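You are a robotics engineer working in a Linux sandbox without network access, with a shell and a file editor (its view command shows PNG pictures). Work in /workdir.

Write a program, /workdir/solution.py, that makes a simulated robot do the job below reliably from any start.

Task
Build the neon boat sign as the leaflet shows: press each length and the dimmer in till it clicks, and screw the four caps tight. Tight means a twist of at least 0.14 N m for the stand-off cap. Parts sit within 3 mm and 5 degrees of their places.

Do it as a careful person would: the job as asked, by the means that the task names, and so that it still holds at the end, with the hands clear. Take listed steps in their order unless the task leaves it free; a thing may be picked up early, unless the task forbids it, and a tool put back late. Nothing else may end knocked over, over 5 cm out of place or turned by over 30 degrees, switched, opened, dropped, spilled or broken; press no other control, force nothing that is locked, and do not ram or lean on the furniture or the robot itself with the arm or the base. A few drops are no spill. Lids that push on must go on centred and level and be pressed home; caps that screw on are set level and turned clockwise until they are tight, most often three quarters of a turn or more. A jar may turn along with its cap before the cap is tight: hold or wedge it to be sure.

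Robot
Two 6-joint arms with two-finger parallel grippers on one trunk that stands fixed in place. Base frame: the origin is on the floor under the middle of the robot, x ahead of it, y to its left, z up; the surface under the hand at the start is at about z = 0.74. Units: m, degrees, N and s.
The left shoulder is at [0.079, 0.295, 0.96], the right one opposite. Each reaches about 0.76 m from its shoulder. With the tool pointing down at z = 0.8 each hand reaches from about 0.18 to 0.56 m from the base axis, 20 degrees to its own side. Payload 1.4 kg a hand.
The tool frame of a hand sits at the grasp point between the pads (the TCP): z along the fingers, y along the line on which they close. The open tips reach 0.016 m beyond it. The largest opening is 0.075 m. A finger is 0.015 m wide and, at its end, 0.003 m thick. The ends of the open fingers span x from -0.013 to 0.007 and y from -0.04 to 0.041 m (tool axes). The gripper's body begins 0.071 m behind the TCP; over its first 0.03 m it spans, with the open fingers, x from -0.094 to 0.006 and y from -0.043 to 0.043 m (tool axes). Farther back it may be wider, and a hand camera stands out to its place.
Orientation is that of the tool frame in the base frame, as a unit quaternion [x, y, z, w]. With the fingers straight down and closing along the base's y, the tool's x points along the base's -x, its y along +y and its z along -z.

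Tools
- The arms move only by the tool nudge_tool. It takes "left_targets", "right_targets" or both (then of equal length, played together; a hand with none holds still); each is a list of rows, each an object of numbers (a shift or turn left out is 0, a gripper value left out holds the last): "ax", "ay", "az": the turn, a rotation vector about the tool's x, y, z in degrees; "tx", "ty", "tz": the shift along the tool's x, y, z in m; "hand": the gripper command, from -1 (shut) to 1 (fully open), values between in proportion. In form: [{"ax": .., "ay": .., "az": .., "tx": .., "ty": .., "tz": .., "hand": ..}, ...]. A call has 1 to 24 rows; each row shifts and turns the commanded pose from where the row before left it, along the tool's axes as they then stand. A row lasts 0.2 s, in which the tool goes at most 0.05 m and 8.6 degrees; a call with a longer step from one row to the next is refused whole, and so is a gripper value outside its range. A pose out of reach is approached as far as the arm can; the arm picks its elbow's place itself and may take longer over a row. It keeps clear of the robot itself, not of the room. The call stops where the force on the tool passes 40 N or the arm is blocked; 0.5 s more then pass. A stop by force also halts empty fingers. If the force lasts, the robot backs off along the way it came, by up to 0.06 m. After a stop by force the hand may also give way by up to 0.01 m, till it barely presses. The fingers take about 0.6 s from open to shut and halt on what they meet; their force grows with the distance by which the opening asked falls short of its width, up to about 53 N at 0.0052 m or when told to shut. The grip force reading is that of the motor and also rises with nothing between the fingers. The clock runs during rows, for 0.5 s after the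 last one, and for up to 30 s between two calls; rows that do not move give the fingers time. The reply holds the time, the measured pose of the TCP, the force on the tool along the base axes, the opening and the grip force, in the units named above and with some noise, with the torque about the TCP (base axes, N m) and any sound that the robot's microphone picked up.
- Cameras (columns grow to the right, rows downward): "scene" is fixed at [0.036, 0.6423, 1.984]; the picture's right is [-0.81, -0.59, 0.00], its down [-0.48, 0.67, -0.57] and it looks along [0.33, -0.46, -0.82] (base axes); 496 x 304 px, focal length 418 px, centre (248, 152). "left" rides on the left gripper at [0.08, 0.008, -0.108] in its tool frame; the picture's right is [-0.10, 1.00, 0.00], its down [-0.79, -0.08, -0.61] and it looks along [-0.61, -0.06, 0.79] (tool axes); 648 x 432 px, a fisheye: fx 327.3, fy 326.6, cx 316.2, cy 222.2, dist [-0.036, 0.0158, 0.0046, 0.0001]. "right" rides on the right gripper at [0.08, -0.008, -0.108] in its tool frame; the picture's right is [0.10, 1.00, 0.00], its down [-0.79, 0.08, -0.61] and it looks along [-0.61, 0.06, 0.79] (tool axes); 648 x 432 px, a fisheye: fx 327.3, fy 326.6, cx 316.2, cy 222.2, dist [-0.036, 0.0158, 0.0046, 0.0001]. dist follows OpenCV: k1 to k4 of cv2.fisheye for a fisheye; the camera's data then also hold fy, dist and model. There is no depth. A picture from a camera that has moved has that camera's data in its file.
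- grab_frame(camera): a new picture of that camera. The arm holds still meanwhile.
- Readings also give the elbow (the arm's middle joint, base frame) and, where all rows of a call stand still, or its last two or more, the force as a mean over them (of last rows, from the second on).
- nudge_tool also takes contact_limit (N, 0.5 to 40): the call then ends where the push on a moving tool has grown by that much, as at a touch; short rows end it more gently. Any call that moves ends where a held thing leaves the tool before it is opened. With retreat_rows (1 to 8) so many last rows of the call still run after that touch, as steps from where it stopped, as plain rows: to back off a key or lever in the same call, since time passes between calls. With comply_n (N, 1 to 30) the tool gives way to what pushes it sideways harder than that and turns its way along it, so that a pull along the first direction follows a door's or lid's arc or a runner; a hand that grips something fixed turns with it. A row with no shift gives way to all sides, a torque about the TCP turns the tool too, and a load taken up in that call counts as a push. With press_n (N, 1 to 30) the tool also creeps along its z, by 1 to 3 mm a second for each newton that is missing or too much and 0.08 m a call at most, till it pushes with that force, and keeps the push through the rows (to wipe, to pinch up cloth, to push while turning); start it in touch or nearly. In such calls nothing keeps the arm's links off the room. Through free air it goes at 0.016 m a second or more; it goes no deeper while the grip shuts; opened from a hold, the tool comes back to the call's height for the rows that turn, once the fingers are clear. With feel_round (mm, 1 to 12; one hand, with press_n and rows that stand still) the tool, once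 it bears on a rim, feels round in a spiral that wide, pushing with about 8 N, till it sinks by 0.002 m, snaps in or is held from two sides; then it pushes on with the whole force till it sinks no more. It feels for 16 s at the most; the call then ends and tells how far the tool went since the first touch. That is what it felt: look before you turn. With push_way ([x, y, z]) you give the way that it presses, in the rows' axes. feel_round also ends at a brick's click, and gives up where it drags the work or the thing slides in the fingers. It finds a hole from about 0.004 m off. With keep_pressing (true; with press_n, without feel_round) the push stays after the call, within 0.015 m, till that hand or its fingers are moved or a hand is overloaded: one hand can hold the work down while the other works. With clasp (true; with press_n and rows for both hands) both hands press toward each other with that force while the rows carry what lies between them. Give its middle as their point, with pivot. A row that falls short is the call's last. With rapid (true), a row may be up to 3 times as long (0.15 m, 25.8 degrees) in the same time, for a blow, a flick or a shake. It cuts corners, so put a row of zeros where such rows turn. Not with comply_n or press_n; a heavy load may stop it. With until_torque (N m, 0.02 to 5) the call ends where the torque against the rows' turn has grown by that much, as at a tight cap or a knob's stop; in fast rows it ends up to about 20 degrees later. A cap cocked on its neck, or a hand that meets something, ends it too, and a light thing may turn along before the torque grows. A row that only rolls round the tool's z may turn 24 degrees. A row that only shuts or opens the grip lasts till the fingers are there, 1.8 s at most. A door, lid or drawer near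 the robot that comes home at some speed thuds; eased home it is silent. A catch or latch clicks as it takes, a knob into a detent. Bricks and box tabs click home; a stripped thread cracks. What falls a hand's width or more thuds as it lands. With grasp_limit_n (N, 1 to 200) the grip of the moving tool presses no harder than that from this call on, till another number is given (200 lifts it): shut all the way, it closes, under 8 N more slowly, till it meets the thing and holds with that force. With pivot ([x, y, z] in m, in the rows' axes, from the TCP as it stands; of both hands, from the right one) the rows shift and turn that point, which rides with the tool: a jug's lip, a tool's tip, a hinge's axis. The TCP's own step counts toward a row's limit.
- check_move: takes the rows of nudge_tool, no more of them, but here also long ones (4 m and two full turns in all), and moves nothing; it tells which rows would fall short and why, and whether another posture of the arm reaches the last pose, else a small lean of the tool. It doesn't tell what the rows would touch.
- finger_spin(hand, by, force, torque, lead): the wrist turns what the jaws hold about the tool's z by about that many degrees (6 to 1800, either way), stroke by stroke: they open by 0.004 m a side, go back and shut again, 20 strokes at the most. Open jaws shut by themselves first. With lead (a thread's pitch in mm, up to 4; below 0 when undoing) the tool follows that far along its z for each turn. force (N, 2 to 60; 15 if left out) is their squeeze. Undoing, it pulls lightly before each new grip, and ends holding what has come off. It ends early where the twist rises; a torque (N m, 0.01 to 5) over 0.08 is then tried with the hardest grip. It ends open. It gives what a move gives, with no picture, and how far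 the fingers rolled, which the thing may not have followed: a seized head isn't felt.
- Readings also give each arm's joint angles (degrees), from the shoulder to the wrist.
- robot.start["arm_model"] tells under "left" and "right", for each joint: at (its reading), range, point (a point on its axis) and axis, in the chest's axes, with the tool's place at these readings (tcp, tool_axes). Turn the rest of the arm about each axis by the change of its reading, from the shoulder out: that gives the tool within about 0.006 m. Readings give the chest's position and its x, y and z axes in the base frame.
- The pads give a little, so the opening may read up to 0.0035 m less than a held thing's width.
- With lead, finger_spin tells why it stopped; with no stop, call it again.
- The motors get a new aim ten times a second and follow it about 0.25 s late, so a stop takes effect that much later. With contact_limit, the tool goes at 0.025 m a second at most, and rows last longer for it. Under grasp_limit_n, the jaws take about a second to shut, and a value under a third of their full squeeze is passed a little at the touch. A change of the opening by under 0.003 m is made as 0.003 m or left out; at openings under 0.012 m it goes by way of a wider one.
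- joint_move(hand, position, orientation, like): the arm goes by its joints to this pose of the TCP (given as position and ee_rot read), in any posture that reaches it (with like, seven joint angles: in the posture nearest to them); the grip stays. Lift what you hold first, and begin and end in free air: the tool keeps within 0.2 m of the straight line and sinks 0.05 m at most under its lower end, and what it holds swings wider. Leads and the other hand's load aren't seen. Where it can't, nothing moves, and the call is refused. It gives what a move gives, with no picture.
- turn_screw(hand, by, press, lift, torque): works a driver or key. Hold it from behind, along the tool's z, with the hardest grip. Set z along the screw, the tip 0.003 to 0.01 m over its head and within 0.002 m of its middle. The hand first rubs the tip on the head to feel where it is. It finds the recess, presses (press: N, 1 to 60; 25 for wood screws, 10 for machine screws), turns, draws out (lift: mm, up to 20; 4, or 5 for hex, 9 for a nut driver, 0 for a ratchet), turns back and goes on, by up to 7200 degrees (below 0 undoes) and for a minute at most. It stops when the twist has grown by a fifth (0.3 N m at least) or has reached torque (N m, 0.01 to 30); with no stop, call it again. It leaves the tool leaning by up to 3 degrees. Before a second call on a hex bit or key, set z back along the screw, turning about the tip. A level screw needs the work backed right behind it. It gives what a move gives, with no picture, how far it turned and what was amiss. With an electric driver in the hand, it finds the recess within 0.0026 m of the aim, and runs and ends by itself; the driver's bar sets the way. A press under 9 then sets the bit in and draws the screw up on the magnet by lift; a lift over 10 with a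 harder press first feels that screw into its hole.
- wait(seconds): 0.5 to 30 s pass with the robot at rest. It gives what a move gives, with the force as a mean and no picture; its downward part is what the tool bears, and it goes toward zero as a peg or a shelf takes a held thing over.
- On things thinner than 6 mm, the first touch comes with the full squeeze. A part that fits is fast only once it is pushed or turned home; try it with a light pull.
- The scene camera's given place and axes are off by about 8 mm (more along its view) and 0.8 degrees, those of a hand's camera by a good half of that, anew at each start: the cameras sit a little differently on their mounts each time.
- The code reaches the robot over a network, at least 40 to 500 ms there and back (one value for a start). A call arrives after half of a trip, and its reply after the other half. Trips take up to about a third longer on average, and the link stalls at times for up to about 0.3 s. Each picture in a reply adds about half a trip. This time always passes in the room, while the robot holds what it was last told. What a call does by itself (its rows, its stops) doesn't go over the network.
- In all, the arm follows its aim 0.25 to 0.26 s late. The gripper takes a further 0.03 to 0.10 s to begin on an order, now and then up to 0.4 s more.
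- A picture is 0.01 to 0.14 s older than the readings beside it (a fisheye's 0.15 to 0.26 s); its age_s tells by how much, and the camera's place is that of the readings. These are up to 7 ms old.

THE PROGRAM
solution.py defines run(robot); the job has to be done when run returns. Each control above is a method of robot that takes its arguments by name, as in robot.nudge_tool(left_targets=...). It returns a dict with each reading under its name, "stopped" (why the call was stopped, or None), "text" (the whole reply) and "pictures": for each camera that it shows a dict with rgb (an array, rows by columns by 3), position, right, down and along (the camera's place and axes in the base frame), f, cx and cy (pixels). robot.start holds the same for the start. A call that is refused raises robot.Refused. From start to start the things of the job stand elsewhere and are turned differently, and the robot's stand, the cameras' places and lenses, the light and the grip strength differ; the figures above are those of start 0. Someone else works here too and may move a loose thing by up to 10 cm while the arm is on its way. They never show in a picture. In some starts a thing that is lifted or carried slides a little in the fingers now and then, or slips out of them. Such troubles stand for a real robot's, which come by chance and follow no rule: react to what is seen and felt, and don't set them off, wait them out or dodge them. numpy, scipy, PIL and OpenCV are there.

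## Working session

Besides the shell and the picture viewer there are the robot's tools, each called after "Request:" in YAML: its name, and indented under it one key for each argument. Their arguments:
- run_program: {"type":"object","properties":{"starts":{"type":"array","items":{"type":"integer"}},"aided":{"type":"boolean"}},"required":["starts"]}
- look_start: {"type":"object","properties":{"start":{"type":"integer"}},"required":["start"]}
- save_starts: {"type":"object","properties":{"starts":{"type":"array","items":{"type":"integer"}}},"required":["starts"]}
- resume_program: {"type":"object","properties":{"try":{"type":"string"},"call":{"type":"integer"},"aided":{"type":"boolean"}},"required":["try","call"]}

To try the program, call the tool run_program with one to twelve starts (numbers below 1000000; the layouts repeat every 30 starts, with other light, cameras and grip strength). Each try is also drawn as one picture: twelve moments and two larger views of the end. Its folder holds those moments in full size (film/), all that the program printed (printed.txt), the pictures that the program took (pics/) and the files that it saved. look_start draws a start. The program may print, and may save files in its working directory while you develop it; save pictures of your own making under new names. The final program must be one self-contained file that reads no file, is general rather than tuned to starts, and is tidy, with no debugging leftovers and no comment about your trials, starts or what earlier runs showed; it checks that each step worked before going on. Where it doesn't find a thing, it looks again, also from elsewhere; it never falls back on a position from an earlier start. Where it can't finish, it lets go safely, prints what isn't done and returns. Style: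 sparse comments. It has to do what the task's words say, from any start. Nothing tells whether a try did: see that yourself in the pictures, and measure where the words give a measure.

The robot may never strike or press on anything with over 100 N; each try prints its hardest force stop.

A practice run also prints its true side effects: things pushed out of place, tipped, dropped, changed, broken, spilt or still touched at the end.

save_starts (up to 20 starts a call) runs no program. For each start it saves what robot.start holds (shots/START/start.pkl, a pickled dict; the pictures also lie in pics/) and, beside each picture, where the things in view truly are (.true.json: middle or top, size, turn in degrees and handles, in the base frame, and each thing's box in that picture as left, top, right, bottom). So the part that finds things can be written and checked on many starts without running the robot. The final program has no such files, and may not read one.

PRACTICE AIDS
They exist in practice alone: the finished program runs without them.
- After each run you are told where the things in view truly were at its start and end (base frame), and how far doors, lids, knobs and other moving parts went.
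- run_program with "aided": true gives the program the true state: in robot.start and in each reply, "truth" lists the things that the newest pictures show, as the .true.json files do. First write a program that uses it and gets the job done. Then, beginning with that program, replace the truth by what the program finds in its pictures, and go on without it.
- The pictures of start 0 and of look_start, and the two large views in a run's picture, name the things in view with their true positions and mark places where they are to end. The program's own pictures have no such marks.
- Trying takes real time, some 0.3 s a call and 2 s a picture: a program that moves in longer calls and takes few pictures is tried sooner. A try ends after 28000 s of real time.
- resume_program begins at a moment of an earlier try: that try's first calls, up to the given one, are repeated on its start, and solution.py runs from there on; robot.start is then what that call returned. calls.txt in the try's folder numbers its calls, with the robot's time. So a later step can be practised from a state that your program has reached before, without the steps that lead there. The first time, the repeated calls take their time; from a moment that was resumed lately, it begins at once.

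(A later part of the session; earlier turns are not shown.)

```bash
cd /workdir; cat src/30_vision.py
```

```text
# ---------------------------------------------------------------- pictures

TABLE_RGB = np.array([76.0, 130.0, 102.0])
COLOURS = {  # hue from, to; saturation from, to; least brightness
    'table': (136, 168, 0.27, 0.54, 35), 'red': (-14, 15, 0.48, 1, 65), 'orange': (16, 41, 0.55, 1, 115),
    'yellow': (43, 72, 0.42, 1, 100), 'green': (105, 141, 0.54, 1, 65), 'blue': (196, 225, 0.58, 1, 85),
    'purple': (255, 298, 0.35, 1, 75), 'pink': (310, 348, 0.22, 0.75, 100), 'white': (0, 360, 0, 0.22, 135),
    'steel': (0, 360, 0, 0.2, 98), 'grey': (0, 360, 0, 0.2, 72), 'floor': (195, 235, 0.25, 0.7, 45)}


def sample(image, at):
    at = np.asarray(at, np.float32)
    return cv2.remap(image, at[..., 0], at[..., 1], cv2.INTER_LINEAR)


def disc(radius):
    return cv2.getStructuringElement(cv2.MORPH_ELLIPSE, (2 * radius + 1,) * 2)


def table_gain(rgb, otherwise):
    """Channel gains that give the green table top its usual colour."""
    pixels = rgb[:340:3, ::3].reshape(-1, 3).astype(float)
    r, g, b = pixels.T
    green = (g > 1.35 * r) & (g < 2.2 * r) & (g > 1.1 * b) & (g < 1.55 * b) & (g > 60)
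    return TABLE_RGB / np.median(pixels[green], 0) if green.sum() > 600 else otherwise


class Picture:
    def __init__(self, shot, gain, mount, opening):
        self.focal, self.centre = np.array([shot['f'], shot['fy']]), np.array([shot['cx'], shot['cy']])
        self.dist, self.opening, self.masks = shot['dist'], opening, {}
        self.rgb = cv2.GaussianBlur(shot['rgb'].astype(np.float32), (0, 0), 0.7) * gain.astype(np.float32)
        self.hsv = cv2.cvtColor(self.rgb, cv2.COLOR_RGB2HSV)
        self.camera = self.tool = None
        self.set_mount(mount)

    def set_mount(self, mount):
        self.mount = mount
        clear = np.zeros(self.rgb.shape[:2], np.uint8)
        cv2.circle(clear, tuple(int(c) for c in self.centre), int(1.07 * self.focal[0]), 1, -1)
        slides = grid((0.008, -0.05), np.linspace(-0.062, 0.062, 5), (-0.052, -0.09))
        solids = [slides] + [finger(FINGER_RINGS[i:i + 2].reshape(-1, 3), side, self.opening)
                             for side in (1, -1) for i in range(3)]
        for solid in solids:
            cv2.fillConvexPoly(clear, cv2.convexHull(self.project(apply(inv(mount), solid)).astype(np.int32)), 0)
        self.clear = cv2.erode(clear, disc(4), borderValue=0).astype(np.float32)

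    def place(self, tool):
        self.tool, self.camera = tool, tool @ self.mount

    def project(self, points):
        off = np.maximum(norm(points[..., :2]), 1e-9)
        angle = np.minimum(np.arctan2(off, points[..., 2]), 1.5)
        bent = angle * np.polyval([*self.dist[::-1], 1], angle ** 2)
        return points[..., :2] * (bent / off)[..., None] * self.focal + self.centre

    def mask(self, colour, shade=0.0):
        """One where the picture has this colour, and the given value where it has it in shade."""
        if (colour, shade) not in self.masks:
            low, high, pale, strong, dim = COLOURS[colour]
            hue, saturation, value = np.moveaxis(self.hsv, -1, 0)
            tinted = ((hue - low) % 360 <= high - low) & (saturation >= pale) & (saturation <= strong)
            self.masks[colour, shade] = np.float32(tinted * np.maximum(value >= dim, shade * (value >= 0.56 * dim)))
        return self.masks[colour, shade]

    def pixels(self, frame, points):
        return self.project(apply(inv(self.camera) @ frame, points))


def plane_points(half, step, z=0.0):
    x, y = (np.arange(-h, h + step / 2, step) for h in half)
    return np.stack(np.broadcast_arrays(x, y[:, None], z), -1)


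# ---------------------------------------------------------------- fitting models to edges

def profiles(picture, to_camera, points, across, reach):
    """Pixel rows across the given points, in half-pixel steps, and a pixel's size at each."""
    at, across = apply(to_camera, points), across @ to_camera[:3, :3].T
    size = norm(at) / picture.focal[0]
    steps = np.arange(-2 * reach, 2 * reach + 1) / 2
    return picture.project(at[:, None] + (across * size[:, None])[:, None] * steps[:, None]), size, steps


def summit(strength, choice, steps):
    rows, best = np.arange(len(choice)), choice.argmax(1).clip(2, len(steps) - 3)
    a, b, c = (strength[rows, best + d] for d in (-2, 0, 2))
    return steps[best] + np.clip(0.5 * (a - c) / np.minimum(a - 2 * b + c, -1e-6), -0.75, 0.75), choice[rows, best]


def measure_edges(picture, to_camera, points, across, reach, inside, clear):
    """Finds, across each point, where a mask ends. Gives offsets (px), pixel sizes, found and visible."""
    at, size, steps = profiles(picture, to_camera, points, across, reach + 3)
    rgb, member, free = sample(picture.rgb, at), sample(inside, at), sample(clear, at)
    strength, steps = norm(rgb[:, 6:-2] - rgb[:, 2:-6]), steps[4:-4]
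    gate = (member[:, :-8] - member[:, 8:]).clip(0) * free[:, :-8] * free[:, 8:]
    offset, score = summit(strength, np.minimum(strength, 30 + strength / 4) * gate * (1 - 0.3 * (steps / reach) ** 2), steps)
    return offset, size, score > 10, free[:, len(steps) // 2:len(steps) // 2 + 9].min(1) > 0.5


def measure_lines(picture, to_camera, points, across, reach, widths, clear):
    """The same for thin light lines of the given apparent widths."""
    at, size, steps = profiles(picture, to_camera, points, across, reach + 14)
    grey, free = sample(picture.rgb, at).min(-1), sample(clear, at)
    half = np.clip(np.rint(widths / size), 2, 11).astype(int)[:, None]
    rows, columns = np.arange(len(points))[:, None], np.arange(24, len(steps) - 24)
    left, right = grey[rows, columns - 2 * half], grey[rows, columns + 2 * half]
    strength = sum(grey[rows, columns + k * (half // 2)] for k in (-1, 0, 1)) / 3 - (left + right) / 2
    gate = (abs(left - right) < 0.5 * strength) * free[rows, columns - 2 * half] * free[rows, columns + 2 * half]
    offset, score = summit(strength, np.minimum(strength, 20 + strength / 4) * gate, steps[columns])
    visible = (free[:, len(steps) // 2] > 0.5) & (widths / size > 1.2)
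    return offset, size, (score > 11) & visible, visible


class Fit:
    """Refines a pose on measured edges. The guess is trusted as far as the spreads (m, degrees) about the pivot say.
    Glare may move all edges outward alike, by about the swell (px)."""

    def __init__(self, measure, guess, spreads, reaches, pivot=(0, 0, 0), start=None, swell=0.001):
        prior = np.diag(1 / np.r_[spreads[:3], np.radians(spreads[3:]), swell] ** 2)
        about = pose(None, pivot)
        self.pose = guess if start is None else start
        for reach in reaches:
            points, across, offset, size, found, visible, trust = (np.concatenate(c) for c in zip(*measure(self.pose, reach)))
            jac = (np.c_[across, np.cross(points - pivot, across), size] / size[:, None])[found]
            away, step = np.r_[untwist(inv(guess @ about) @ self.pose @ about), 0], np.zeros(7)
            for scale in (reach, reach / 2, reach / 4, reach / 4):
                weight = trust[found] / (1 + ((offset[found] - jac @ step) / scale) ** 2) ** 2
                information = jac.T @ (jac * weight[:, None])
                step = np.linalg.solve(information + prior, jac.T @ (weight * offset[found]) - prior @ away)
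            self.pose = self.pose @ about @ twist(step[:6]) @ inv(about)
        miss = np.full(len(offset), 9.0)
        miss[found] = abs(offset[found] - jac @ step)
        self.count, self.visible = int((miss < 1.2).sum()), int((visible | found).sum())
        self.share = self.count / max(self.visible, 1)
        self.misfit = np.mean(np.minimum(miss[visible | found], 2) ** 2) if self.visible else 4.0
        self.information, self.covariance = information[:6, :6], np.linalg.inv(information + prior)[:6, :6]
        self.swell=step[6] #dbg
        self.surprise = (away + step) @ prior @ (away + step)


def shape_edges(picture, frame, shape, reach, clear=None, trust=1.0):
    to_camera = inv(picture.camera) @ frame
    points, across, _ = shape.outline(inv(to_camera)[:3, 3])
    clear = picture.clear if clear is None else clear
    shade = 0.0 if shape.name == 'cap' else 0.45 if is_raised(frame) else 0.7
    found = measure_edges(picture, to_camera, points, across, reach, picture.mask(shape.colour, shade), clear)
    return points, across, *found, np.full(len(points), trust)


def fit_shape(pictures, shape, guess, spreads, reaches, pivot=(0, 0, 0), start=None):
    return Fit(lambda frame, reach: [shape_edges(p, frame, shape, reach) for p in pictures],
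               guess, spreads, reaches, pivot, start, 0.5)


def fit_mount(hand, pictures):
    """Finds the camera's true place on the hand from the outline of the fingers."""
    def outline(picture):
        points, across = [], []
        for corners, side in zip(FINGER_CORNERS, (SIDE[hand], -SIDE[hand])):
            c = finger(corners, side, picture.opening)
            for a, b, count, ends in ((0, 1, 2, 0.3), (1, 2, 7, 0.1), (2, 3, 10, 0.12), (5, 4, 14, 0.08)):
                at = c[a] + np.linspace(ends, 1 - ends, count)[:, None] * (c[b] - c[a])
                points.append(at)
                across.append(side * unit(np.cross(c[b] - c[a], at - eye)))
        return np.concatenate(points), np.concatenate(across)

    def backdrop(picture):
        return picture.mask('table') + picture.mask('floor') * (picture.hsv[..., 2] > 80)

    def measure(to_camera, reach):
        for p, (points, across) in zip(pictures, outlines):
            found = measure_edges(p, to_camera, points, across, reach, 1 - backdrop(p), np.ones_like(p.clear))
            yield points, across, *found, np.ones(len(points))

    eye, nominal = MOUNT[hand][:3, 3], inv(MOUNT[hand])
    outlines = [outline(p) for p in pictures]
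    sideways = np.arange(-10.5, 11, 1.5)
    shifts, score = grid(sideways, sideways, np.arange(-24, 25, 3)) @ nominal[:3, :3] * MM, 0
    for p, (points, across) in zip(pictures, outlines):
        outer, inner = (sample(backdrop(p), p.project(apply(nominal, points + side * across + shifts[:, None])))
                        for side in (MM, -MM))
        score = score + (outer - inner).sum(1)
    fit = Fit(measure, nominal, (0.006,) * 3 + (0.35,) * 3, (6, 4, 3, 3), eye,
              nominal @ pose(None, shifts[score.argmax()]))
    log('mount',hand,fit.count,fit.share,np.sqrt(np.diag(fit.covariance))*S6,untwist(fit.pose@MOUNT[hand])*S6) #dbg
    return inv(fit.pose) if fit.count > 80 else None


# ---------------------------------------------------------------- seeing the board

def printed_lines(places):
    lines = [apply(p.seat, p.shape.line[1:-1]) * (1, 1, 0) for p in places if p.state == 'empty' and p.shape.width < 0.013]
    lines = [resample(line, 0.005) for line in lines] or [np.zeros((2, 3))]
    return np.concatenate(lines), np.concatenate([tangents(line) for line in lines])


def board_rim():
    t = np.linspace(-0.95, 0.95, 30)
    sides = [(np.c_[t, t * 0 + s], (0, s, 0)) for s in (1, -1)] + [(np.c_[t * 0 + s, t], (s, 0, 0)) for s in (1, -1)]
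    points = np.concatenate([at * (BOARD_HALF - 0.0005) for at, _ in sides])
    return np.c_[points, np.zeros(len(points))], np.repeat([out for _, out in sides], len(t), 0).astype(float)


def covered(picture, solids):
    """The picture's clear pixels, less those behind the given (pose, shape) pairs."""
    clear = picture.clear.astype(np.uint8)
    for frame, shape in solids:
        rings = picture.pixels(frame, shape.rings).astype(np.int32)
        for pair in zip(rings, rings[1:]):
            cv2.fillConvexPoly(clear, cv2.convexHull(np.concatenate(pair)), 0)
    return cv2.erode(clear, disc(2)).astype(np.float32)


def fit_board(picture, places, guess, spreads, reaches, held=(), start=None):
    lines, along = printed_lines(places)
    rim, outward = board_rim()
    seated = [p for p in places if p.state == 'seated' and p.shape.width < 0.013]
    clear = covered(picture, held)
    bare = covered(picture, [*held, *[(guess @ p.seat, p.shape) for p in places if p.state != 'empty']])

    def measure(frame, reach):
        to_camera = inv(picture.camera) @ frame
        eye = inv(to_camera)[:3, 3]
        across = unit(np.cross(along, lines - eye))
        widths = 0.003 * abs(np.sum(across * np.cross(UP, along), 1))
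        yield lines, across, *measure_lines(picture, to_camera, lines, across, reach, widths, bare), np.full(len(lines), 2.0)
        far = np.sum((eye - rim) * outward, 1) < 0
        across = unit(np.cross(np.cross(UP, outward), eye - rim))[far]
        found = measure_edges(picture, to_camera, rim[far], across, reach, 1 - picture.mask('table'), bare)
        yield rim[far], across, *found, np.full(far.sum(), 0.4)
        for p in seated:
            points, across, *found = shape_edges(picture, frame @ p.seat, p.shape, reach, clear, 0.4)
            yield apply(p.seat, points), across @ p.seat[:3, :3].T, *found

    return Fit(measure, guess, spreads, reaches, apply(inv(guess), picture.tool[:3, 3]), start)


def best_match(image, anchors, patterns, weights):
    """Lays each pattern of weighted points (in cells) at each anchor; gives the best score and anchor of each."""
    flat = np.array([1, image.shape[1]])
    anchors, patterns = np.rint(anchors).astype(int), np.rint(patterns).astype(int)
    scores = np.array([image.take((anchors @ flat)[:, None] + p, mode='clip') @ np.float32(weights) for p in patterns @ flat])
    return scores.max(1), anchors[scores.argmax(1)]


def spun(points, yaws):
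    return apply(pose(turn(2, np.asarray(yaws, float))), points)[..., :2]


def align_board(picture, places, guess):
    """Slides, turns and scales the pattern of lines and parts till it lies on the picture."""
    step, half = 0.002, np.array([0.28, 0.24])
    at = picture.pixels(guess, plane_points(half, step))
    light = cv2.morphologyEx(sample(picture.hsv[..., 2], at), cv2.MORPH_TOPHAT, disc(5))
    image = cv2.GaussianBlur(np.minimum(light, 30) * sample(picture.clear, at), (0, 0), 1.3)
    points = np.concatenate([apply(p.seat, p.shape.line[::2]) for p in places])
    scales, yaws = grid(np.arange(0.88, 1.13, 0.04), np.arange(-6, 7, 2)).T
    scores, cells = best_match(image, half / step + grid(*[np.arange(-24, 25, 2)] * 2),
                               spun(points, yaws) * scales[:, None, None] / step, np.ones(len(points)))
    best, eye = scores.argmax(), apply(inv(guess), picture.camera[:3, 3])
    return guess @ pose(turn(2, yaws[best]), eye + (np.r_[cells[best] * step - half, 0] - eye) / scales[best])


def find_board_near(picture, places, guesses):
    fits = [fit_board(picture, places, align_board(picture, places, g), (0.03,) * 3 + (5,) * 3, (10, 8, 6, 4, 3, 3))
            for g in guesses]
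    best = max(fits, key=lambda f: f.count)
    return best if best.count > 90 and best.share > 0.6 else None


def search_board(picture, places):
    """Looks for the board anywhere on the table; gives its fit or None."""
    step, half, middle = 0.012, np.array([0.48, 0.66]), flat_pose(0.45, 0, BOARD_Z, 0)
    at = picture.pixels(middle, plane_points(half, step))
    dark = ((picture.hsv[..., 2] < 85) & (picture.mask('table') + picture.mask('floor') == 0)).astype(np.float32)
    image = sample(cv2.blur((dark - picture.mask('table')) * picture.clear, (7, 7)), at)
    points, yaws = plane_points((0.21, 0.165), 0.03).reshape(-1, 3), np.arange(0, 180, 5)
    outside = (abs(points[:, :2]) - BOARD_HALF).max(1)
    scores, cells = best_match(image, grid(np.arange(20, 61), np.arange(20, 91)), spun(points, yaws) / step,
                               -np.sign(outside.round(3)))
    crosswise = abs((yaws - yaws[scores.argmax()]) % 180 - 90) < 45
    for best in (scores.argmax(), np.where(crosswise, scores, -np.inf).argmax()):
        fit = find_board_near(picture, places, [middle @ flat_pose(*cells[best] * step - half, 0, yaws[best] + about)
                                                for about in (0, 180)])
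        if fit:
            return fit
    return None


# ---------------------------------------------------------------- seeing the parts

TABLE = flat_pose(0.5, 0, TABLE_Z, 0)
TABLE_HALF, CELL = (0.42, 0.84), 0.003
STRAY_Z = BOARD_Z + 0.007
WIDE = (16, 10, 6, 4, 3)


class Thing:
    """A loose part: from how far away it was seen, and the places that it has been found not to fit."""

    def __init__(self, shape, frame, distance=0.6, misfits=()):
        self.shape, self.pose, self.distance = shape, settled(frame), distance
        self.foot_known, self.misfits = False, list(misfits)


def is_raised(frame):
    return frame[2, 3] > TABLE_Z + 0.012


def settled(frame):
    return frame if is_raised(frame) else flat_pose(*frame[:2, 3], TABLE_Z, yaw_of(frame))


@functools.cache
def pattern(shape):
    """Points on a part (weight 1) and around it (negative), from the middle of its line, for a number of yaws."""
    points = plane_points((shape.radius + 0.012,) * 2, 0.002).reshape(-1, 3)
    away = norm(points[:, None] - shape.line).min(1) - shape.width / 2
    if shape.width > 0.025:
        away = np.maximum(away, abs(points[:, 0]) - shape.line[-1, 0])
    inside, around = points[away < -0.001][::5], points[abs(away - 0.009) < 0.002][::5]
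    anchor = shape.line[len(shape.line) // 2]
    yaws = np.arange(0, 1 if len(shape.line) == 1 else 360 // len(shape.turns), 7.5)
    return (yaws, spun(anchor[None], yaws)[:, 0], spun(np.r_[inside, around] - anchor, yaws) / CELL,
            np.r_[np.ones(len(inside)), np.full(len(around), -0.5)])


def fit_resting(picture, shape, guess, reaches=(8, 5, 3, 3)):
    """Fits a loose part in each way that it may rest: on its foot, or, if straight, on either side."""
    shape, height = shape.upright, 0.001 + 0.007 * norm(guess[:3, 3] - picture.camera[:3, 3])
    spreads = (0.02, 0.02, 0.006, 8, 8, 20) if is_raised(guess) else (0.02, 0.02, height, 0.3, 0.3, 20)
    ways = [(shape, guess)]
    if shape.on_side:
        ways += [(shape.on_side, guess @ pose(turn(2, half))) for half in (0, 180)]
    return [(s, fit_shape([picture], s, g, spreads, reaches)) for s, g in ways]


def likeliest(ways):
    return min(ways, key=lambda way: way[1].misfit)


def shows_crease(picture, shape, frame):
    """Whether a length on its side has the sharp edge of its foot where this pose puts it."""
    to_camera, edge = inv(picture.camera) @ frame, shape.line[1:-1] + (0, 0.0075, 0.012)
    across = unit(np.cross(inv(to_camera)[:3, 3] - edge, (1, 0, 0)))
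    light = np.median(sample(picture.rgb.sum(-1), profiles(picture, to_camera, edge, across, 3)[0]), 0)
    log('  crease %.2f'%np.log(light[:-6] / light[6:]).max()) #dbg
    return (light[:-6] / light[6:]).max() > 1.25


def top_view(picture, height):
    """Where the cells of the table top lie in the picture, and which of them it shows well."""
    points = apply(shifted(TABLE, height * UP), plane_points(TABLE_HALF, CELL))
    at = picture.pixels(np.eye(4), points)
    rays = picture.camera[:3, 3] - points
    distance = norm(rays)
    return at, sample(picture.clear, at) * (distance < 0.6) * (rays[..., 2] > 0.4 * distance)


def tint(shape):
    return 'grey' if shape.colour in ('white', 'steel') else shape.colour


def find_parts(picture, shapes, skip, level=TABLE_Z):
    """The parts that the picture shows whole at this level, outside the cells to be skipped."""
    at, clear = top_view(picture, level - TABLE_Z + 0.008)
    things = []
    for colour in sorted({tint(s) for s in shapes}):
        kinds = [s for s in shapes if tint(s) == colour]
        member = sample(picture.mask(colour), at) * clear * ~skip
        table = sample(picture.mask('table') if level == TABLE_Z else 1 - picture.mask(colour), at) * clear
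        image = np.float32(member - table)
        blobs = cv2.morphologyEx(np.uint8(member > 0.5), cv2.MORPH_OPEN, np.ones((2, 2), np.uint8))
        count, labels, boxes, _ = cv2.connectedComponentsWithStats(blobs)
        for label in range(1, count):
            x, y, w, h, area = boxes[label]
            if area > 1500 or table[max(y - 3, 0):y + h + 3, max(x - 3, 0):x + w + 3].sum() < 2 * (w + h):
                continue
            blob = cv2.dilate(np.uint8(labels[y:y + h, x:x + w] == label), disc(1))
            cells = np.argwhere(blob)[:, ::-1] + (x, y)
            for _ in range(3):
                thing = (image[cells[:, 1], cells[:, 0]] > 0.5).sum() > 20 and match_blob(picture, kinds, image, cells, level)
                if not thing:
                    break
                things.append(thing)
                line = apply(inv(TABLE) @ thing.pose, thing.shape.line)[:, :2]
                cells = cells[norm(cells[:, None] * CELL - TABLE_HALF - line).min(1) > thing.shape.width / 2 + 0.012]
    return things


def match_blob(picture, kinds, image, cells, level):
    """Explains a blob, or a piece of it, by the kind of part that fits best."""
    matches = []
    for shape in kinds:
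        yaws, anchors, points, weights = pattern(shape)
        scores, at = best_match(image, cells[::1 + len(cells) // 150], points, weights)
        best = scores.argmax()
        if scores[best] > 0.55 * abs(weights).sum():
            x, y = TABLE[:2, 3] + at[best] * CELL - TABLE_HALF - anchors[best]
            matches.append((scores[best], shape, flat_pose(x, y, level, yaws[best])))
    for _, shape, guess in sorted(matches, key=lambda m: -m[0])[:2]:
        shape, fit = likeliest(fit_resting(picture, shape, guess))
        if abs(fit.pose[2, 3] - level) < (0.016 if is_raised(guess) else 0.009) and is_whole(picture, shape, fit.pose):
            return Thing(shape, fit.pose, norm(fit.pose[:3, 3] - picture.camera[:3, 3]))
    return None


def is_whole(picture, shape, frame):
    """Whether the part's outline shows all round; on the open table, at both its ends too."""
    _, _, offset, _, found, _, _ = shape_edges(picture, frame, shape, 3)
    good, end = found & (abs(offset) < 1.5), shape.outline(apply(inv(frame), picture.camera[:3, 3]))[2]
    if is_raised(frame):
        return good.mean() > 0.6
    return good.mean() > 0.7 and all(good[end == e].sum() >= 0.55 * (end == e).sum() for e in (1, 2))


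def coverage(picture, shape, frame):
    """Along a part at this pose: how many points the picture shows, and how many of them in the part's colour."""
    points = shape.rings[-1] * (0.6, 0.6, 1) if shape.name == 'cap' else shape.line + 0.013 * UP
    at = picture.pixels(frame, points[None])
    clear = sample(picture.clear, at) > 0.9
    return np.array([clear.sum(), (sample(picture.mask(tint(shape)), at)[clear] > 0.5).sum()])
```

```bash
cd /workdir; cat src/40_arm.py src/50_bench.py
```

```text
# ---------------------------------------------------------------- the arms

# Joint offsets (degrees), then shift and turn of the arm's root and of its flange.
ERROR_MEAN = np.r_[np.zeros(8), -0.003, 0, -0.014, np.zeros(7)]
ERROR_SPREAD = np.r_[0.4, 0.6, 0.6, 2.5, 2, 0.7, np.array([9, 4, 3]) * MM, np.radians([0.2, 0.5, 0.5]),
                     np.array([8, 5, 7]) * MM, np.radians([0.7, 0.9, 4.5])]
SAG = np.array([0, 0.045, 0.022, 0.254, 0.607, 0])  # degrees per N m
BACKLASH = np.array([0.177, 0.097, 0.035, 0.057, 0.108, 0.066])
STIFFNESS = np.radians([80, 80, 80, 10, 10, 10])  # N m per degree
BIAS = np.array([0, -0.22, 0.05, -0.2, 0.04, 0])  # the middle of a joint's friction, degrees
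JITTER = np.array([0.06, 0.14, 0.22, 0.13, 0.08, 0.1])  # how exactly a joint stops after a run
STICK = np.array([0.12, 0.17, 0.5, 0.15, 0.16, 0.1])  # and after a small step
LOW, HIGH = np.array([-100, -70, -68, -84, -78, -113]), np.array([100, 108, 74, 84, 78, 113])
ACROSS = 72  # how far an arm may swing in front of the trunk
SUBSETS, SHOULDER = grid(*[(0, 1)] * 6), np.eye(6)[1]
MOST_LEAD = 9.9  # a joint that is led farther counts as blocked
PUSHES = grid(*[np.linspace(-0.35, 0.35, 15)] * 2, (-1,))
TOLERANCE = np.array([0.0005, 0.0005, 0.0012])
LOOSE = np.diag(1 / np.r_[0.001, 0.001, 0.001, np.radians([2.5, 2.5, 2])])


def sag(hand, q):
    torque = weight_torque(hand, q)
    return SAG * torque + np.array([0, 0, 0, 0.16, 0, 0]) * np.tanh(torque / 0.1)


def true_tool(hand, errors, sagged):
    root = pose(None, arm_root(hand))
    return root @ twist(errors[6:12]) @ inv(root) @ forward(hand, sagged + errors[:6]) @ twist(errors[12:])


class Arm:
    """One arm: knows its true pose from its calibration, and steers its joints through their friction."""

    def __init__(self, robot, hand):
        self.robot, self.hand = robot, hand
        self.errors, self.mount, self.gain = ERROR_MEAN.copy(), MOUNT[hand], np.ones(3)
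        self.aim, self.adrift, self.sound = read_joints(hand, robot.start), True, ''
        self.low, self.high, self.trails = LOW.copy(), HIGH.copy(), np.zeros((2, 6, 3)).tolist()
        (self.low if hand == 'left' else self.high)[0] = -SIDE[hand] * ACROSS
        self.read(robot.start)

    def band(self, q):
        """How far a joint's reading trails its aim."""
        load = abs(weight_torque(self.hand, q))
        return np.array([0.35, 0.06, 1.1, 1.12, 1.03, 0.8]) + load * (0, 0.15, 0, 0, 0, 0)

    def read(self, reply):
        reading = read_joints(self.hand, reply)
        self.q = reading - BACKLASH * np.clip(1.3 * (self.aim - reading) / self.band(reading), -1, 1)
        self.width, self.force = reply[self.hand + '_width'], np.array(reply[self.hand + '_ft_force'])
        self.reply = reply

    def tool_at(self, q):
        return true_tool(self.hand, self.errors, q + sag(self.hand, q))

    @property
    def tool(self):
        return self.tool_at(self.q)

    @property
    def clicked(self):
        return 'snap' in self.sound

    def sagged_joints(self, tools):
        root = pose(None, arm_root(self.hand))
        nominal = (root @ inv(twist(self.errors[6:12])) @ inv(root)) @ tools @ inv(twist(self.errors[12:]))
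        return inverse(self.hand, nominal) - self.errors[:6]

    def joints(self, tools):
        """Joint angles for true tool poses; NaN for those out of reach."""
        sagged = self.sagged_joints(tools)
        q = sagged - sag(self.hand, sagged - sag(self.hand, sagged))
        q[~np.all((q > self.low) & (q < self.high), -1)] = np.nan
        return q

    def near(self, tool, offset):
        """The shifted pose, leaned so that the sticky elbow need not turn on the way between the two."""
        q = self.sagged_joints(tool)
        leans = Rotation.from_rotvec(np.outer(np.linspace(-0.06, 0.06, 41), turn(2, np.nan_to_num(q[0]))[:, 1]))
        tools = pose(leans.as_matrix() @ tool[:3, :3], tool[:3, 3] + offset)
        bend = abs(self.joints(tools)[:, 2] - self.joints(tool)[2])
        return shifted(tool, offset) if np.isnan(bend).all() else tools[np.nanargmin(bend)]

    def send(self, aims, opening=None, opening_row=0, **options):
        """Plays joint aims as rows. A call that is cut short raises Trouble."""
        if self.adrift:
            self.jump(self.aim)
        rows, last = [], self.aim
        for aim in aims:
            for count in range(1, 200):
                poses = forward(self.hand, np.linspace(last, aim, count + 1))
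                steps = untwist(inv(poses[:-1]) @ poses[1:])
                if norm(steps[:, :3]).max() < 0.048 and norm(steps[:, 3:]).max() < np.radians(8.4):
                    break
            rows += [dict(zip(('tx', 'ty', 'tz', 'ax', 'ay', 'az'), map(float, (*s[:3], *np.degrees(s[3:]))))) for s in steps]
            last = aim
        if opening is not None:
            rows[opening_row]['hand'] = float(np.clip(2 * opening / WIDE_OPEN - 1, -1, 1))
        self.aim = last
        for first in range(0, len(rows), 24):
            try:
                reply = self.robot.nudge_tool(**{self.hand + '_targets': rows[first:first + 24]}, **options)
            except self.robot.Refused as refusal:
                reply = dict(self.reply, stopped=str(refusal), text='')
            self.sound += reply['text']
            if reply['stopped'] or 'out of reach' in reply['text']:
                self.aim, self.adrift = read_joints(self.hand, reply), True
                self.read(reply)
                raise Trouble(reply['stopped'] or 'a pose is out of reach')
        self.read(reply)

    def jump(self, q):
        """Moves by an absolute command, which also makes the aim known again."""
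        tool, side = forward(self.hand, q), SIDE[self.hand]
        like = [-side * q[0], q[1], 0, q[2] + 90, q[3], side * q[4] + 90, -side * q[5]]
        self.adrift = False
        try:
            reply = self.robot.joint_move(hand=self.hand, position=tool[:3, 3].tolist(), like=[float(a) for a in like],
                                          orientation=Rotation.from_matrix(tool[:3, :3]).as_quat().tolist())
        except self.robot.Refused:
            return
        self.aim = q
        self.sound += reply['text']
        self.read(reply)

    def lead(self, q, way):
        """The aim, less the angle, at which joints that turn this way come to rest."""
        back, forth = np.array([[np.median(seen[-25:]) for seen in side] for side in self.trails])
        return BIAS + way * (self.band(q) + BACKLASH) + (1 - way) / 2 * back + (1 + way) / 2 * forth

    def learn_friction(self, step):
        trail = self.aim - self.q - BIAS - np.sign(step) * (self.band(self.q) + BACKLASH)
        for j in np.flatnonzero((abs(step) > 1.2) & (abs(trail) < 0.8)):
            self.trails[int(step[j] > 0)][j].append(trail[j])

    def glide(self, path, opening=None, **options):
        """Follows joint poses, each joint led by its friction, and slows down at the end."""
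        if np.isnan(path).any():
            raise Trouble('a pose is out of reach')
        aims, last, lead = [], self.q, self.aim - self.q
        for q in path:
            lead = np.where(abs(q - last) > 0.3, self.lead(q, np.sign(q - last)), lead)
            aims.append(q + lead)
            last, step = q, q - last
        longest = max(abs(step).max(), 0.1)
        ending = [aims[-1] - step * rest / longest for rest in (5, 2, 0.6, 0, 0) if rest < longest]
        self.send(aims[:-1] + ending, opening, **options)
        self.learn_friction(step)
        self.adrift = abs(self.q - last).max() > 2.5
        if self.adrift: log('  ADRIFT',self.q-last) #dbg

    def miss(self, tool, q=None):
        now = self.tool_at(self.q if q is None else q)
        return np.r_[tool[:3, 3] - now[:3, 3], Rotation.from_matrix(tool[:3, :3] @ now[:3, :3].T).as_rotvec()]

    def step_to(self, tool, weights):
        """A joint move to a nearby pose, leaving still those joints whose jitter would do more harm than good."""
        def solve(parts, miss):
            return np.linalg.solve(np.swapaxes(parts, -1, -2) @ parts + np.eye(6) * 0.01, (miss @ parts)[..., None])[..., 0]

        jac, miss = weights @ np.radians(jacobian(self.hand, self.q)), weights @ self.miss(tool)
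        steps = solve(jac * SUBSETS[:, None], miss)
        jitter = np.where(abs(steps) > 1.2, JITTER, STICK) * SUBSETS * norm(jac.T)
        best = (norm(steps @ jac.T - miss) ** 2 + norm(jitter) ** 2).argmin()
        step = steps[best] + solve(jac * SUBSETS[best], weights @ self.miss(tool, self.q + steps[best]))
        return step * SUBSETS[best]

    def creep(self, step):
        """A short, slow move: takes up the slack in the joints that have to turn, then turns them together."""
        if not np.all((self.q + step > self.low - 2) & (self.q + step < self.high + 2)):
            raise Trouble('a pose is out of reach')
        way, middle = np.sign(step), self.lead(self.q, 0)
        start = self.q + np.where(way == 0, middle + 0.85 * (self.aim - self.q - middle), self.lead(self.q, way))
        start = np.where((way * (self.aim - start) > 0) & (abs(step) < 0.5), self.aim, start)
        aims = np.linspace(start, start + step, int(abs(step).max() / 1.2) + 2)
        self.send([*aims[int(abs(start - self.aim).max() < 0.6):], aims[-1]])
        self.learn_friction(step)

    def ease(self, tool, weights=LOOSE):
        self.creep(self.step_to(tool, weights))

    def settle(self, tool, weights=LOOSE, within=1.8, tries=4):
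        """Creeps up on a nearby pose, till the weighted miss is small enough."""
        for _ in range(tries):
            if abs(weights @ self.miss(tool)).max() < within or not self.step_to(tool, weights).any():
                break
            self.ease(tool, weights)

    def nod(self, q, depth):
        """The turn of the shoulder alone that lowers the tool so far: the one move that keeps to its line."""
        return SHOULDER * np.degrees(depth / -jacobian(self.hand, q)[2, 1])

    def raised(self, tool, height):
        q = self.joints(tool)
        if np.isnan(q).any():
            raise Trouble('a pose is out of reach')
        return self.tool_at(q - self.nod(q, height))

    def sink_to(self, tool, beyond):
        self.creep(self.nod(self.q, beyond - self.miss(tool)[2]))

    def aiming_weights(self, points):
        """Weighs a miss by what it does to these points, and hardly at all along the way that the shoulder lowers them."""
        levers = np.asarray(points) - self.tool[:3, 3]
        shifts = [np.c_[np.eye(3), np.cross(np.eye(3), lever).T] / TOLERANCE[:, None] for lever in levers]
        weights = np.concatenate(shifts + [np.eye(6)[3:] / np.radians(2)])
        way = unit(weights @ jacobian(self.hand, self.q)[:, 1])
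        return weights - 0.7 * np.outer(way, way @ weights)

    def pushes(self, q, point, slants=PUSHES):
        """For pushes of various slants: the joints' leads for each newton downward, and the most newtons to be had."""
        leads = slants @ jacobian(self.hand, q, point)[..., :3, :] / STIFFNESS
        return leads, MOST_LEAD / abs(leads).max(-1)

    def push(self, point, force):
        """Bears down on what the hand touches, at a slant if need be; tells whether the joints had that much to give."""
        leads, most = self.pushes(self.q, point)
        best = (np.minimum(most, force) - 8 * norm(PUSHES[:, :2]) ** 2).argmax()
        aim = self.q + leads[best] * min(most[best], force)
        self.send([*np.linspace(self.aim, aim, int(abs(aim - self.aim).max() / 2.5) + 2)[1:], aim])
        log('    push %.0f of %.0f slant'%(force,most[best]),PUSHES[best,:2],'F',self.force,'lead',self.aim-self.q,'w %.1f'%(self.width*1000),'snap' in self.sound) #dbg
        return most[best] >= force

    def grip(self, opening, **options):
        """Takes the strain off the joints, then moves the fingers."""
        try:
            self.send([self.q + self.lead(self.q, 0)] * 2, opening, -1, **options)
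        except Trouble:
            self.send([self.aim], opening, **options)

    def look(self):
        reply = self.robot.grab_frame(camera=self.hand)
        shot, self.sound = reply['pictures'][self.hand], self.sound + reply['text']
        self.gain = table_gain(shot['rgb'], self.gain)
        picture = Picture(shot, self.gain, self.mount, self.width)
        picture.q, picture.hand = self.q, self.hand
        picture.place(self.tool)
        return picture


class Calibration:
    """Finds the arms' errors and the board's place from pictures of the board."""

    def __init__(self, arms):
        self.arms, self.views, self.board = arms, [], flat_pose(0.45, 0, BOARD_Z, 90)

    def add(self, picture, fit):
        if not self.views:
            self.board = flat_pose(*fit.pose[:2, 3], BOARD_Z, yaw_of(fit.pose))
        floor = np.diag(np.r_[[0.0003] * 3, np.radians([0.07] * 3)] ** 2)
        weight = np.linalg.cholesky(np.linalg.inv(np.linalg.inv(fit.information + np.eye(6) * 10) + floor)).T
        self.views.append([picture.hand, picture.q + sag(picture.hand, picture.q), inv(fit.pose) @ picture.camera, weight])
        self.solve(3 if len(self.views) < 20 else 1)

    def move_board(self, seen):
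        board = flat_pose(*seen[:2, 3], BOARD_Z, yaw_of(seen))
        for view in self.views:
            view[2] = inv(board) @ self.board @ view[2]
        self.board = board

    def solve(self, rounds):
        groups = {hand: [np.array(c) for c in zip(*(v[1:] for v in self.views if v[0] == hand))] for hand in self.arms}

        def misses(hand, errors, board):
            q, cameras, weights = groups[hand]
            seen = cameras @ inv(self.arms[hand].mount)
            modelled = inv(flat_pose(*board[:2], BOARD_Z, board[2])) @ true_tool(hand, errors, q)
            spin = Rotation.from_matrix(modelled[:, :3, :3] @ np.swapaxes(seen[:, :3, :3], 1, 2)).as_rotvec()
            return (weights @ np.c_[modelled[:, :3, 3] - seen[:, :3, 3], spin][..., None])[..., 0]

        spread = np.r_[ERROR_SPREAD, ERROR_SPREAD, 0.1, 0.1, 20]
        for _ in range(rounds):
            x = np.concatenate([arm.errors for arm in self.arms.values()] + [self.board[:2, 3], [yaw_of(self.board)]])
            normal, gradient = np.eye(39), (x - np.r_[ERROR_MEAN, ERROR_MEAN, x[36:]]) / spread
            for number, hand in enumerate(self.arms):
                if not groups[hand]:
                    continue
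                own = np.r_[18 * number:18 * number + 18, 36:39]
                values = np.array([misses(hand, v[:18], v[18:]) for v in x[own] + np.r_[[np.zeros(21)], np.diag(spread[own]) * 1e-4]])
                trust = np.repeat(1 / (1 + norm(values[0]) ** 2 / 100), 6)
                jac = (values[1:] - values[0]).reshape(21, -1) / 1e-4
                normal[np.ix_(own, own)] += (jac * trust) @ jac.T
                gradient[own] += (jac * trust) @ values[0].ravel()
            x -= np.linalg.solve(normal, gradient) * spread
            for number, arm in enumerate(self.arms.values()):
                arm.errors = x[18 * number:18 * number + 18]
            self.board = flat_pose(*x[36:38], BOARD_Z, x[38])
# ---------------------------------------------------------------- the bench: what lies where, and where there is room

ROBOT_FRONT = 0.15


def hand_points():
    """Points along a finger's edges, and points on the rest of the hand."""
    front, back = FINGER_RINGS[:3, 1], FINGER_RINGS[:3, 2]
    rails = [*FINGER_RINGS[:3].swapaxes(0, 1), (2 * front + back) / 3, (front + 2 * back) / 3]
    edges = np.concatenate([resample(rail[i:i + 2], step) for rail in rails for i, step in ((0, 0.003), (1, 0.007))])
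    body = [grid(np.linspace(-0.094, 0.008, 7), np.linspace(-0.045, 0.045, 6), (-0.071, -0.105)),
            grid(np.linspace(-0.052, 0.008, 4), (-0.04, 0.04), (-0.05,)),
            grid((-0.085, -0.005), (-0.04, 0.04), (-0.14, -0.2)),
            grid((0.03, 0.05), (-0.01, 0.01), (-0.11,))]
    return edges, np.concatenate(body)


FINGER_POINTS, BODY_POINTS = hand_points()
CAMERA_POINTS = grid((-0.015, 0.015), (-0.015, 0.015), (-0.026, 0.002))
KNOB = turn(2, np.arange(0, 360, 30)) @ (0.009, 0, 0.022)


def fingers(opening):
    return np.concatenate([finger(FINGER_POINTS, side, opening) for side in (1, -1)])


def fixtures(place):
    """Footprints, in the part's frame, of the clips, stops or stud at a place."""
    shape = place.shape
    if shape.name == 'cap':
        return [grid((-0.003, 0.003), (-0.003, 0.003), (0,))]
    line, along = shape.line, tangents(shape.line)
    spots = [(line[0] - 0.002 * along[0], along[0], 0.001, 0.004), (line[-1] + 0.002 * along[-1], along[-1], 0.001, 0.004)]
    for clip in place.clips:
        way = along[norm(line[:, :2] - clip).argmin()]
        spots += [(np.r_[clip, 0] + side * (shape.width / 2 + 0.0018) * np.cross(UP, way), way, 0.004, 0.0012) for side in (1, -1)]
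    return [at + grid((-long, long), (-wide, wide)) @ np.array([way, np.cross(UP, way)]) for at, way, long, wide in spots]


class Relief:
    """The heights of all that stands on the table, a millimetre to the cell."""

    def __init__(self, bench, without=None):
        self.fine = cv2.resize(bench.clutter(), None, fx=3, fy=3, interpolation=cv2.INTER_NEAREST)
        layers = [(BOARD_Z, apply(bench.board, grid(*np.outer(BOARD_HALF, (-1, 1)), (0,))))]
        solids = [(t.pose, t.shape) for t in bench.things if t is not without]
        for place in bench.places:
            seat = bench.board @ place.seat
            layers += [(BOARD_Z + CLIP_HEIGHT, apply(seat, outline)) for outline in fixtures(place)]
            solids += [(seat, place.shape)] * (place.state != 'empty')
        for frame, shape in solids:
            rings = apply(frame, shape.rings)
            layers += [(rings[..., 2].max(), np.concatenate(pair)) for pair in zip(rings, rings[1:])]
            if shape.name == 'dimmer':
                layers.append((apply(frame, KNOB)[:, 2].max(), apply(frame, KNOB)))
        for top, outline in sorted(layers, key=lambda layer: layer[0]):
            cv2.fillConvexPoly(self.fine, cv2.convexHull(self.cells(outline)), float(top))
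        self.fine = cv2.dilate(self.fine, np.ones((3, 3), np.uint8))
        self.coarse = cv2.dilate(self.fine, np.ones((19, 19), np.uint8))

    def cells(self, points):
        cells = np.rint((points[..., :2] - (TABLE[:2, 3] - TABLE_HALF)) / MM + 1).astype(np.int32)
        return np.clip(cells, 0, np.array(self.fine.shape[::-1], np.int32) - 1)

    def room_below(self, layer, points):
        cells = self.cells(points)
        return (points[..., 2] - layer[cells[..., 1], cells[..., 0]]).min(-1)

    def clearance(self, arm, tools, opening):
        """How far the hand could sink from each pose; negative where it would touch something."""
        body = apply(tools, np.r_[BODY_POINTS, apply(arm.mount, CAMERA_POINTS)])
        tips = apply(tools, fingers(opening))
        room = np.minimum(self.room_below(self.fine, tips), self.room_below(self.coarse, body) - 0.005)
        return np.where(np.any((body[..., 0] < ROBOT_FRONT) & (body[..., 2] < 0.92), -1), -1.0, room)


class Bench:
    def __init__(self, calibration):
        self.calibration, self.places, self.things = calibration, make_places(), []
        self.cells = apply(TABLE, plane_points(TABLE_HALF, CELL))
        self.bare, self.open, self.pale = (np.zeros(self.cells.shape[:2], bool) for _ in range(3))

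    @property
    def board(self):
        return self.calibration.board

    def off_board(self, points):
        return (abs(apply(inv(self.board), points)[..., :2]) - BOARD_HALF).max(-1)

    def is_on_table(self, points):
        cells = np.rint((points[..., :2] - TABLE[:2, 3] + TABLE_HALF) / CELL).astype(int)
        table = (self.bare | self.near_things(0.015)) & (self.off_board(self.cells) > 0)
        return table[cells[..., 1].clip(0, len(table) - 1), cells[..., 0].clip(0, table.shape[1] - 1)].mean() > 0.95

    def near(self, things, radius):
        near = np.zeros(self.bare.shape, np.uint8)
        for thing in things:
            line = np.rint((apply(inv(TABLE) @ thing.pose, thing.shape.line)[:, :2] + TABLE_HALF) / CELL).astype(np.int32)
            cv2.polylines(near, [np.r_[line, line[-1:]]], False, 1, int((2 * radius + thing.shape.width) / CELL))
        return near > 0

    def near_things(self, radius, without=None):
        return self.near([thing for thing in self.things if thing is not without], radius)

    def remove(self, thing):
        self.bare |= self.near_things(0.008) & ~self.near_things(0.008, thing)
        self.open |= self.near_things(0.02) & ~self.near_things(0.02, thing)
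        self.things.remove(thing)

    def note(self, picture, stray=None):
        """Takes in what a picture shows of the table and of the parts on it, and of a stray part on the board."""
        at, clear = top_view(picture, 0)
        bare, floor, pale = (sample(picture.mask(colour), at) * clear > 0.9 for colour in ('table', 'floor', 'grey'))
        self.bare, self.open, self.pale = self.bare | bare, self.open | bare | floor, self.pale | pale
        for thing in [t for t in self.things if is_gone(picture, t)]:
            self.remove(thing)
        found = find_parts(picture, list({p.shape: 0 for p in self.places}), self.off_board(self.cells) < 0.003)
        if stray and not any(t.shape.upright is stray and self.off_board(t.pose[:3, 3]) < 0.04 for t in found):
            placed = [Thing(p.shape, self.board @ p.seat) for p in self.places if p.state != 'empty' and tint(p.shape) == tint(stray)]
            found += find_parts(picture, [stray], (self.off_board(self.cells) > 0.03) | self.near(placed, 0.004), STRAY_Z)
        for new in found:
            same = [t for t in self.things if overlap(t, new)]
            if all(new.distance < t.distance + 0.03 for t in same):
                new.misfits = [place for t in same for place in t.misfits]
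                self.things = [t for t in self.things if t not in same] + [new]

    def clutter(self):
        """Heights for what is neither table nor part: small things are low, large ones may be tall."""
        unknown = np.uint8(~self.open & ~self.near_things(0.02) & (self.off_board(self.cells) > 0.035))
        unknown &= cv2.dilate(np.uint8(self.pale & ~self.open), disc(10))
        large = cv2.dilate(cv2.morphologyEx(unknown, cv2.MORPH_OPEN, disc(8)), disc(8)) & unknown & (self.cells[..., 0] > 0.55)
        return np.float32(TABLE_Z + 0.02 * cv2.morphologyEx(unknown, cv2.MORPH_OPEN, disc(1)) + 0.25 * large)

    def free_spots(self, shape, thing=None):
        """Poses on the table with room around the part, and a cost for those with little."""
        free = (self.bare | self.near_things(0.006)) & ~self.near_things(0.003, thing) & (self.off_board(self.cells) > 0)
        room = cv2.distanceTransform(cv2.morphologyEx(np.uint8(free), cv2.MORPH_CLOSE, disc(1)), cv2.DIST_L2, 3) * CELL
        cells = np.argwhere(room[::8, ::8] > 0.02)[:, ::-1] * 8
        yaws = [0] if shape.name == 'cap' else np.arange(0, 360, 30)
        at, yaw = np.repeat(cells * CELL - TABLE_HALF, len(yaws), 0), np.tile(yaws, len(cells))
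        local = flat_pose(*at.T, 0, yaw)
        line = np.rint((apply(local, shape.line)[..., :2] + TABLE_HALF) / CELL).astype(int)
        least = room[line[..., 1].clip(0, room.shape[0] - 1), line[..., 0].clip(0, room.shape[1] - 1)].min(1) - shape.width / 2
        keep = (least > (0.021 if shape is not shape.upright else 0.016)) & (local[:, 0, 3] + TABLE[0, 3] < 0.68)
        return TABLE @ local[keep], (0.05 - least[keep]).clip(0) ** 2 * 1200


def is_gone(picture, thing):
    at = picture.pixels(thing.pose, thing.shape.line[None] + 0.008 * UP)
    near = norm(thing.pose[:3, 3] - picture.camera[:3, 3]) < max(thing.distance + 0.05, 0.3)
    return near and (sample(cv2.erode(picture.mask('table'), disc(4)) * picture.clear, at) > 0.9).mean() > 0.4


def overlap(a, b):
    return norm(apply(a.pose, a.shape.line)[:, None] - apply(b.pose, b.shape.line)).min() < 0.011
```

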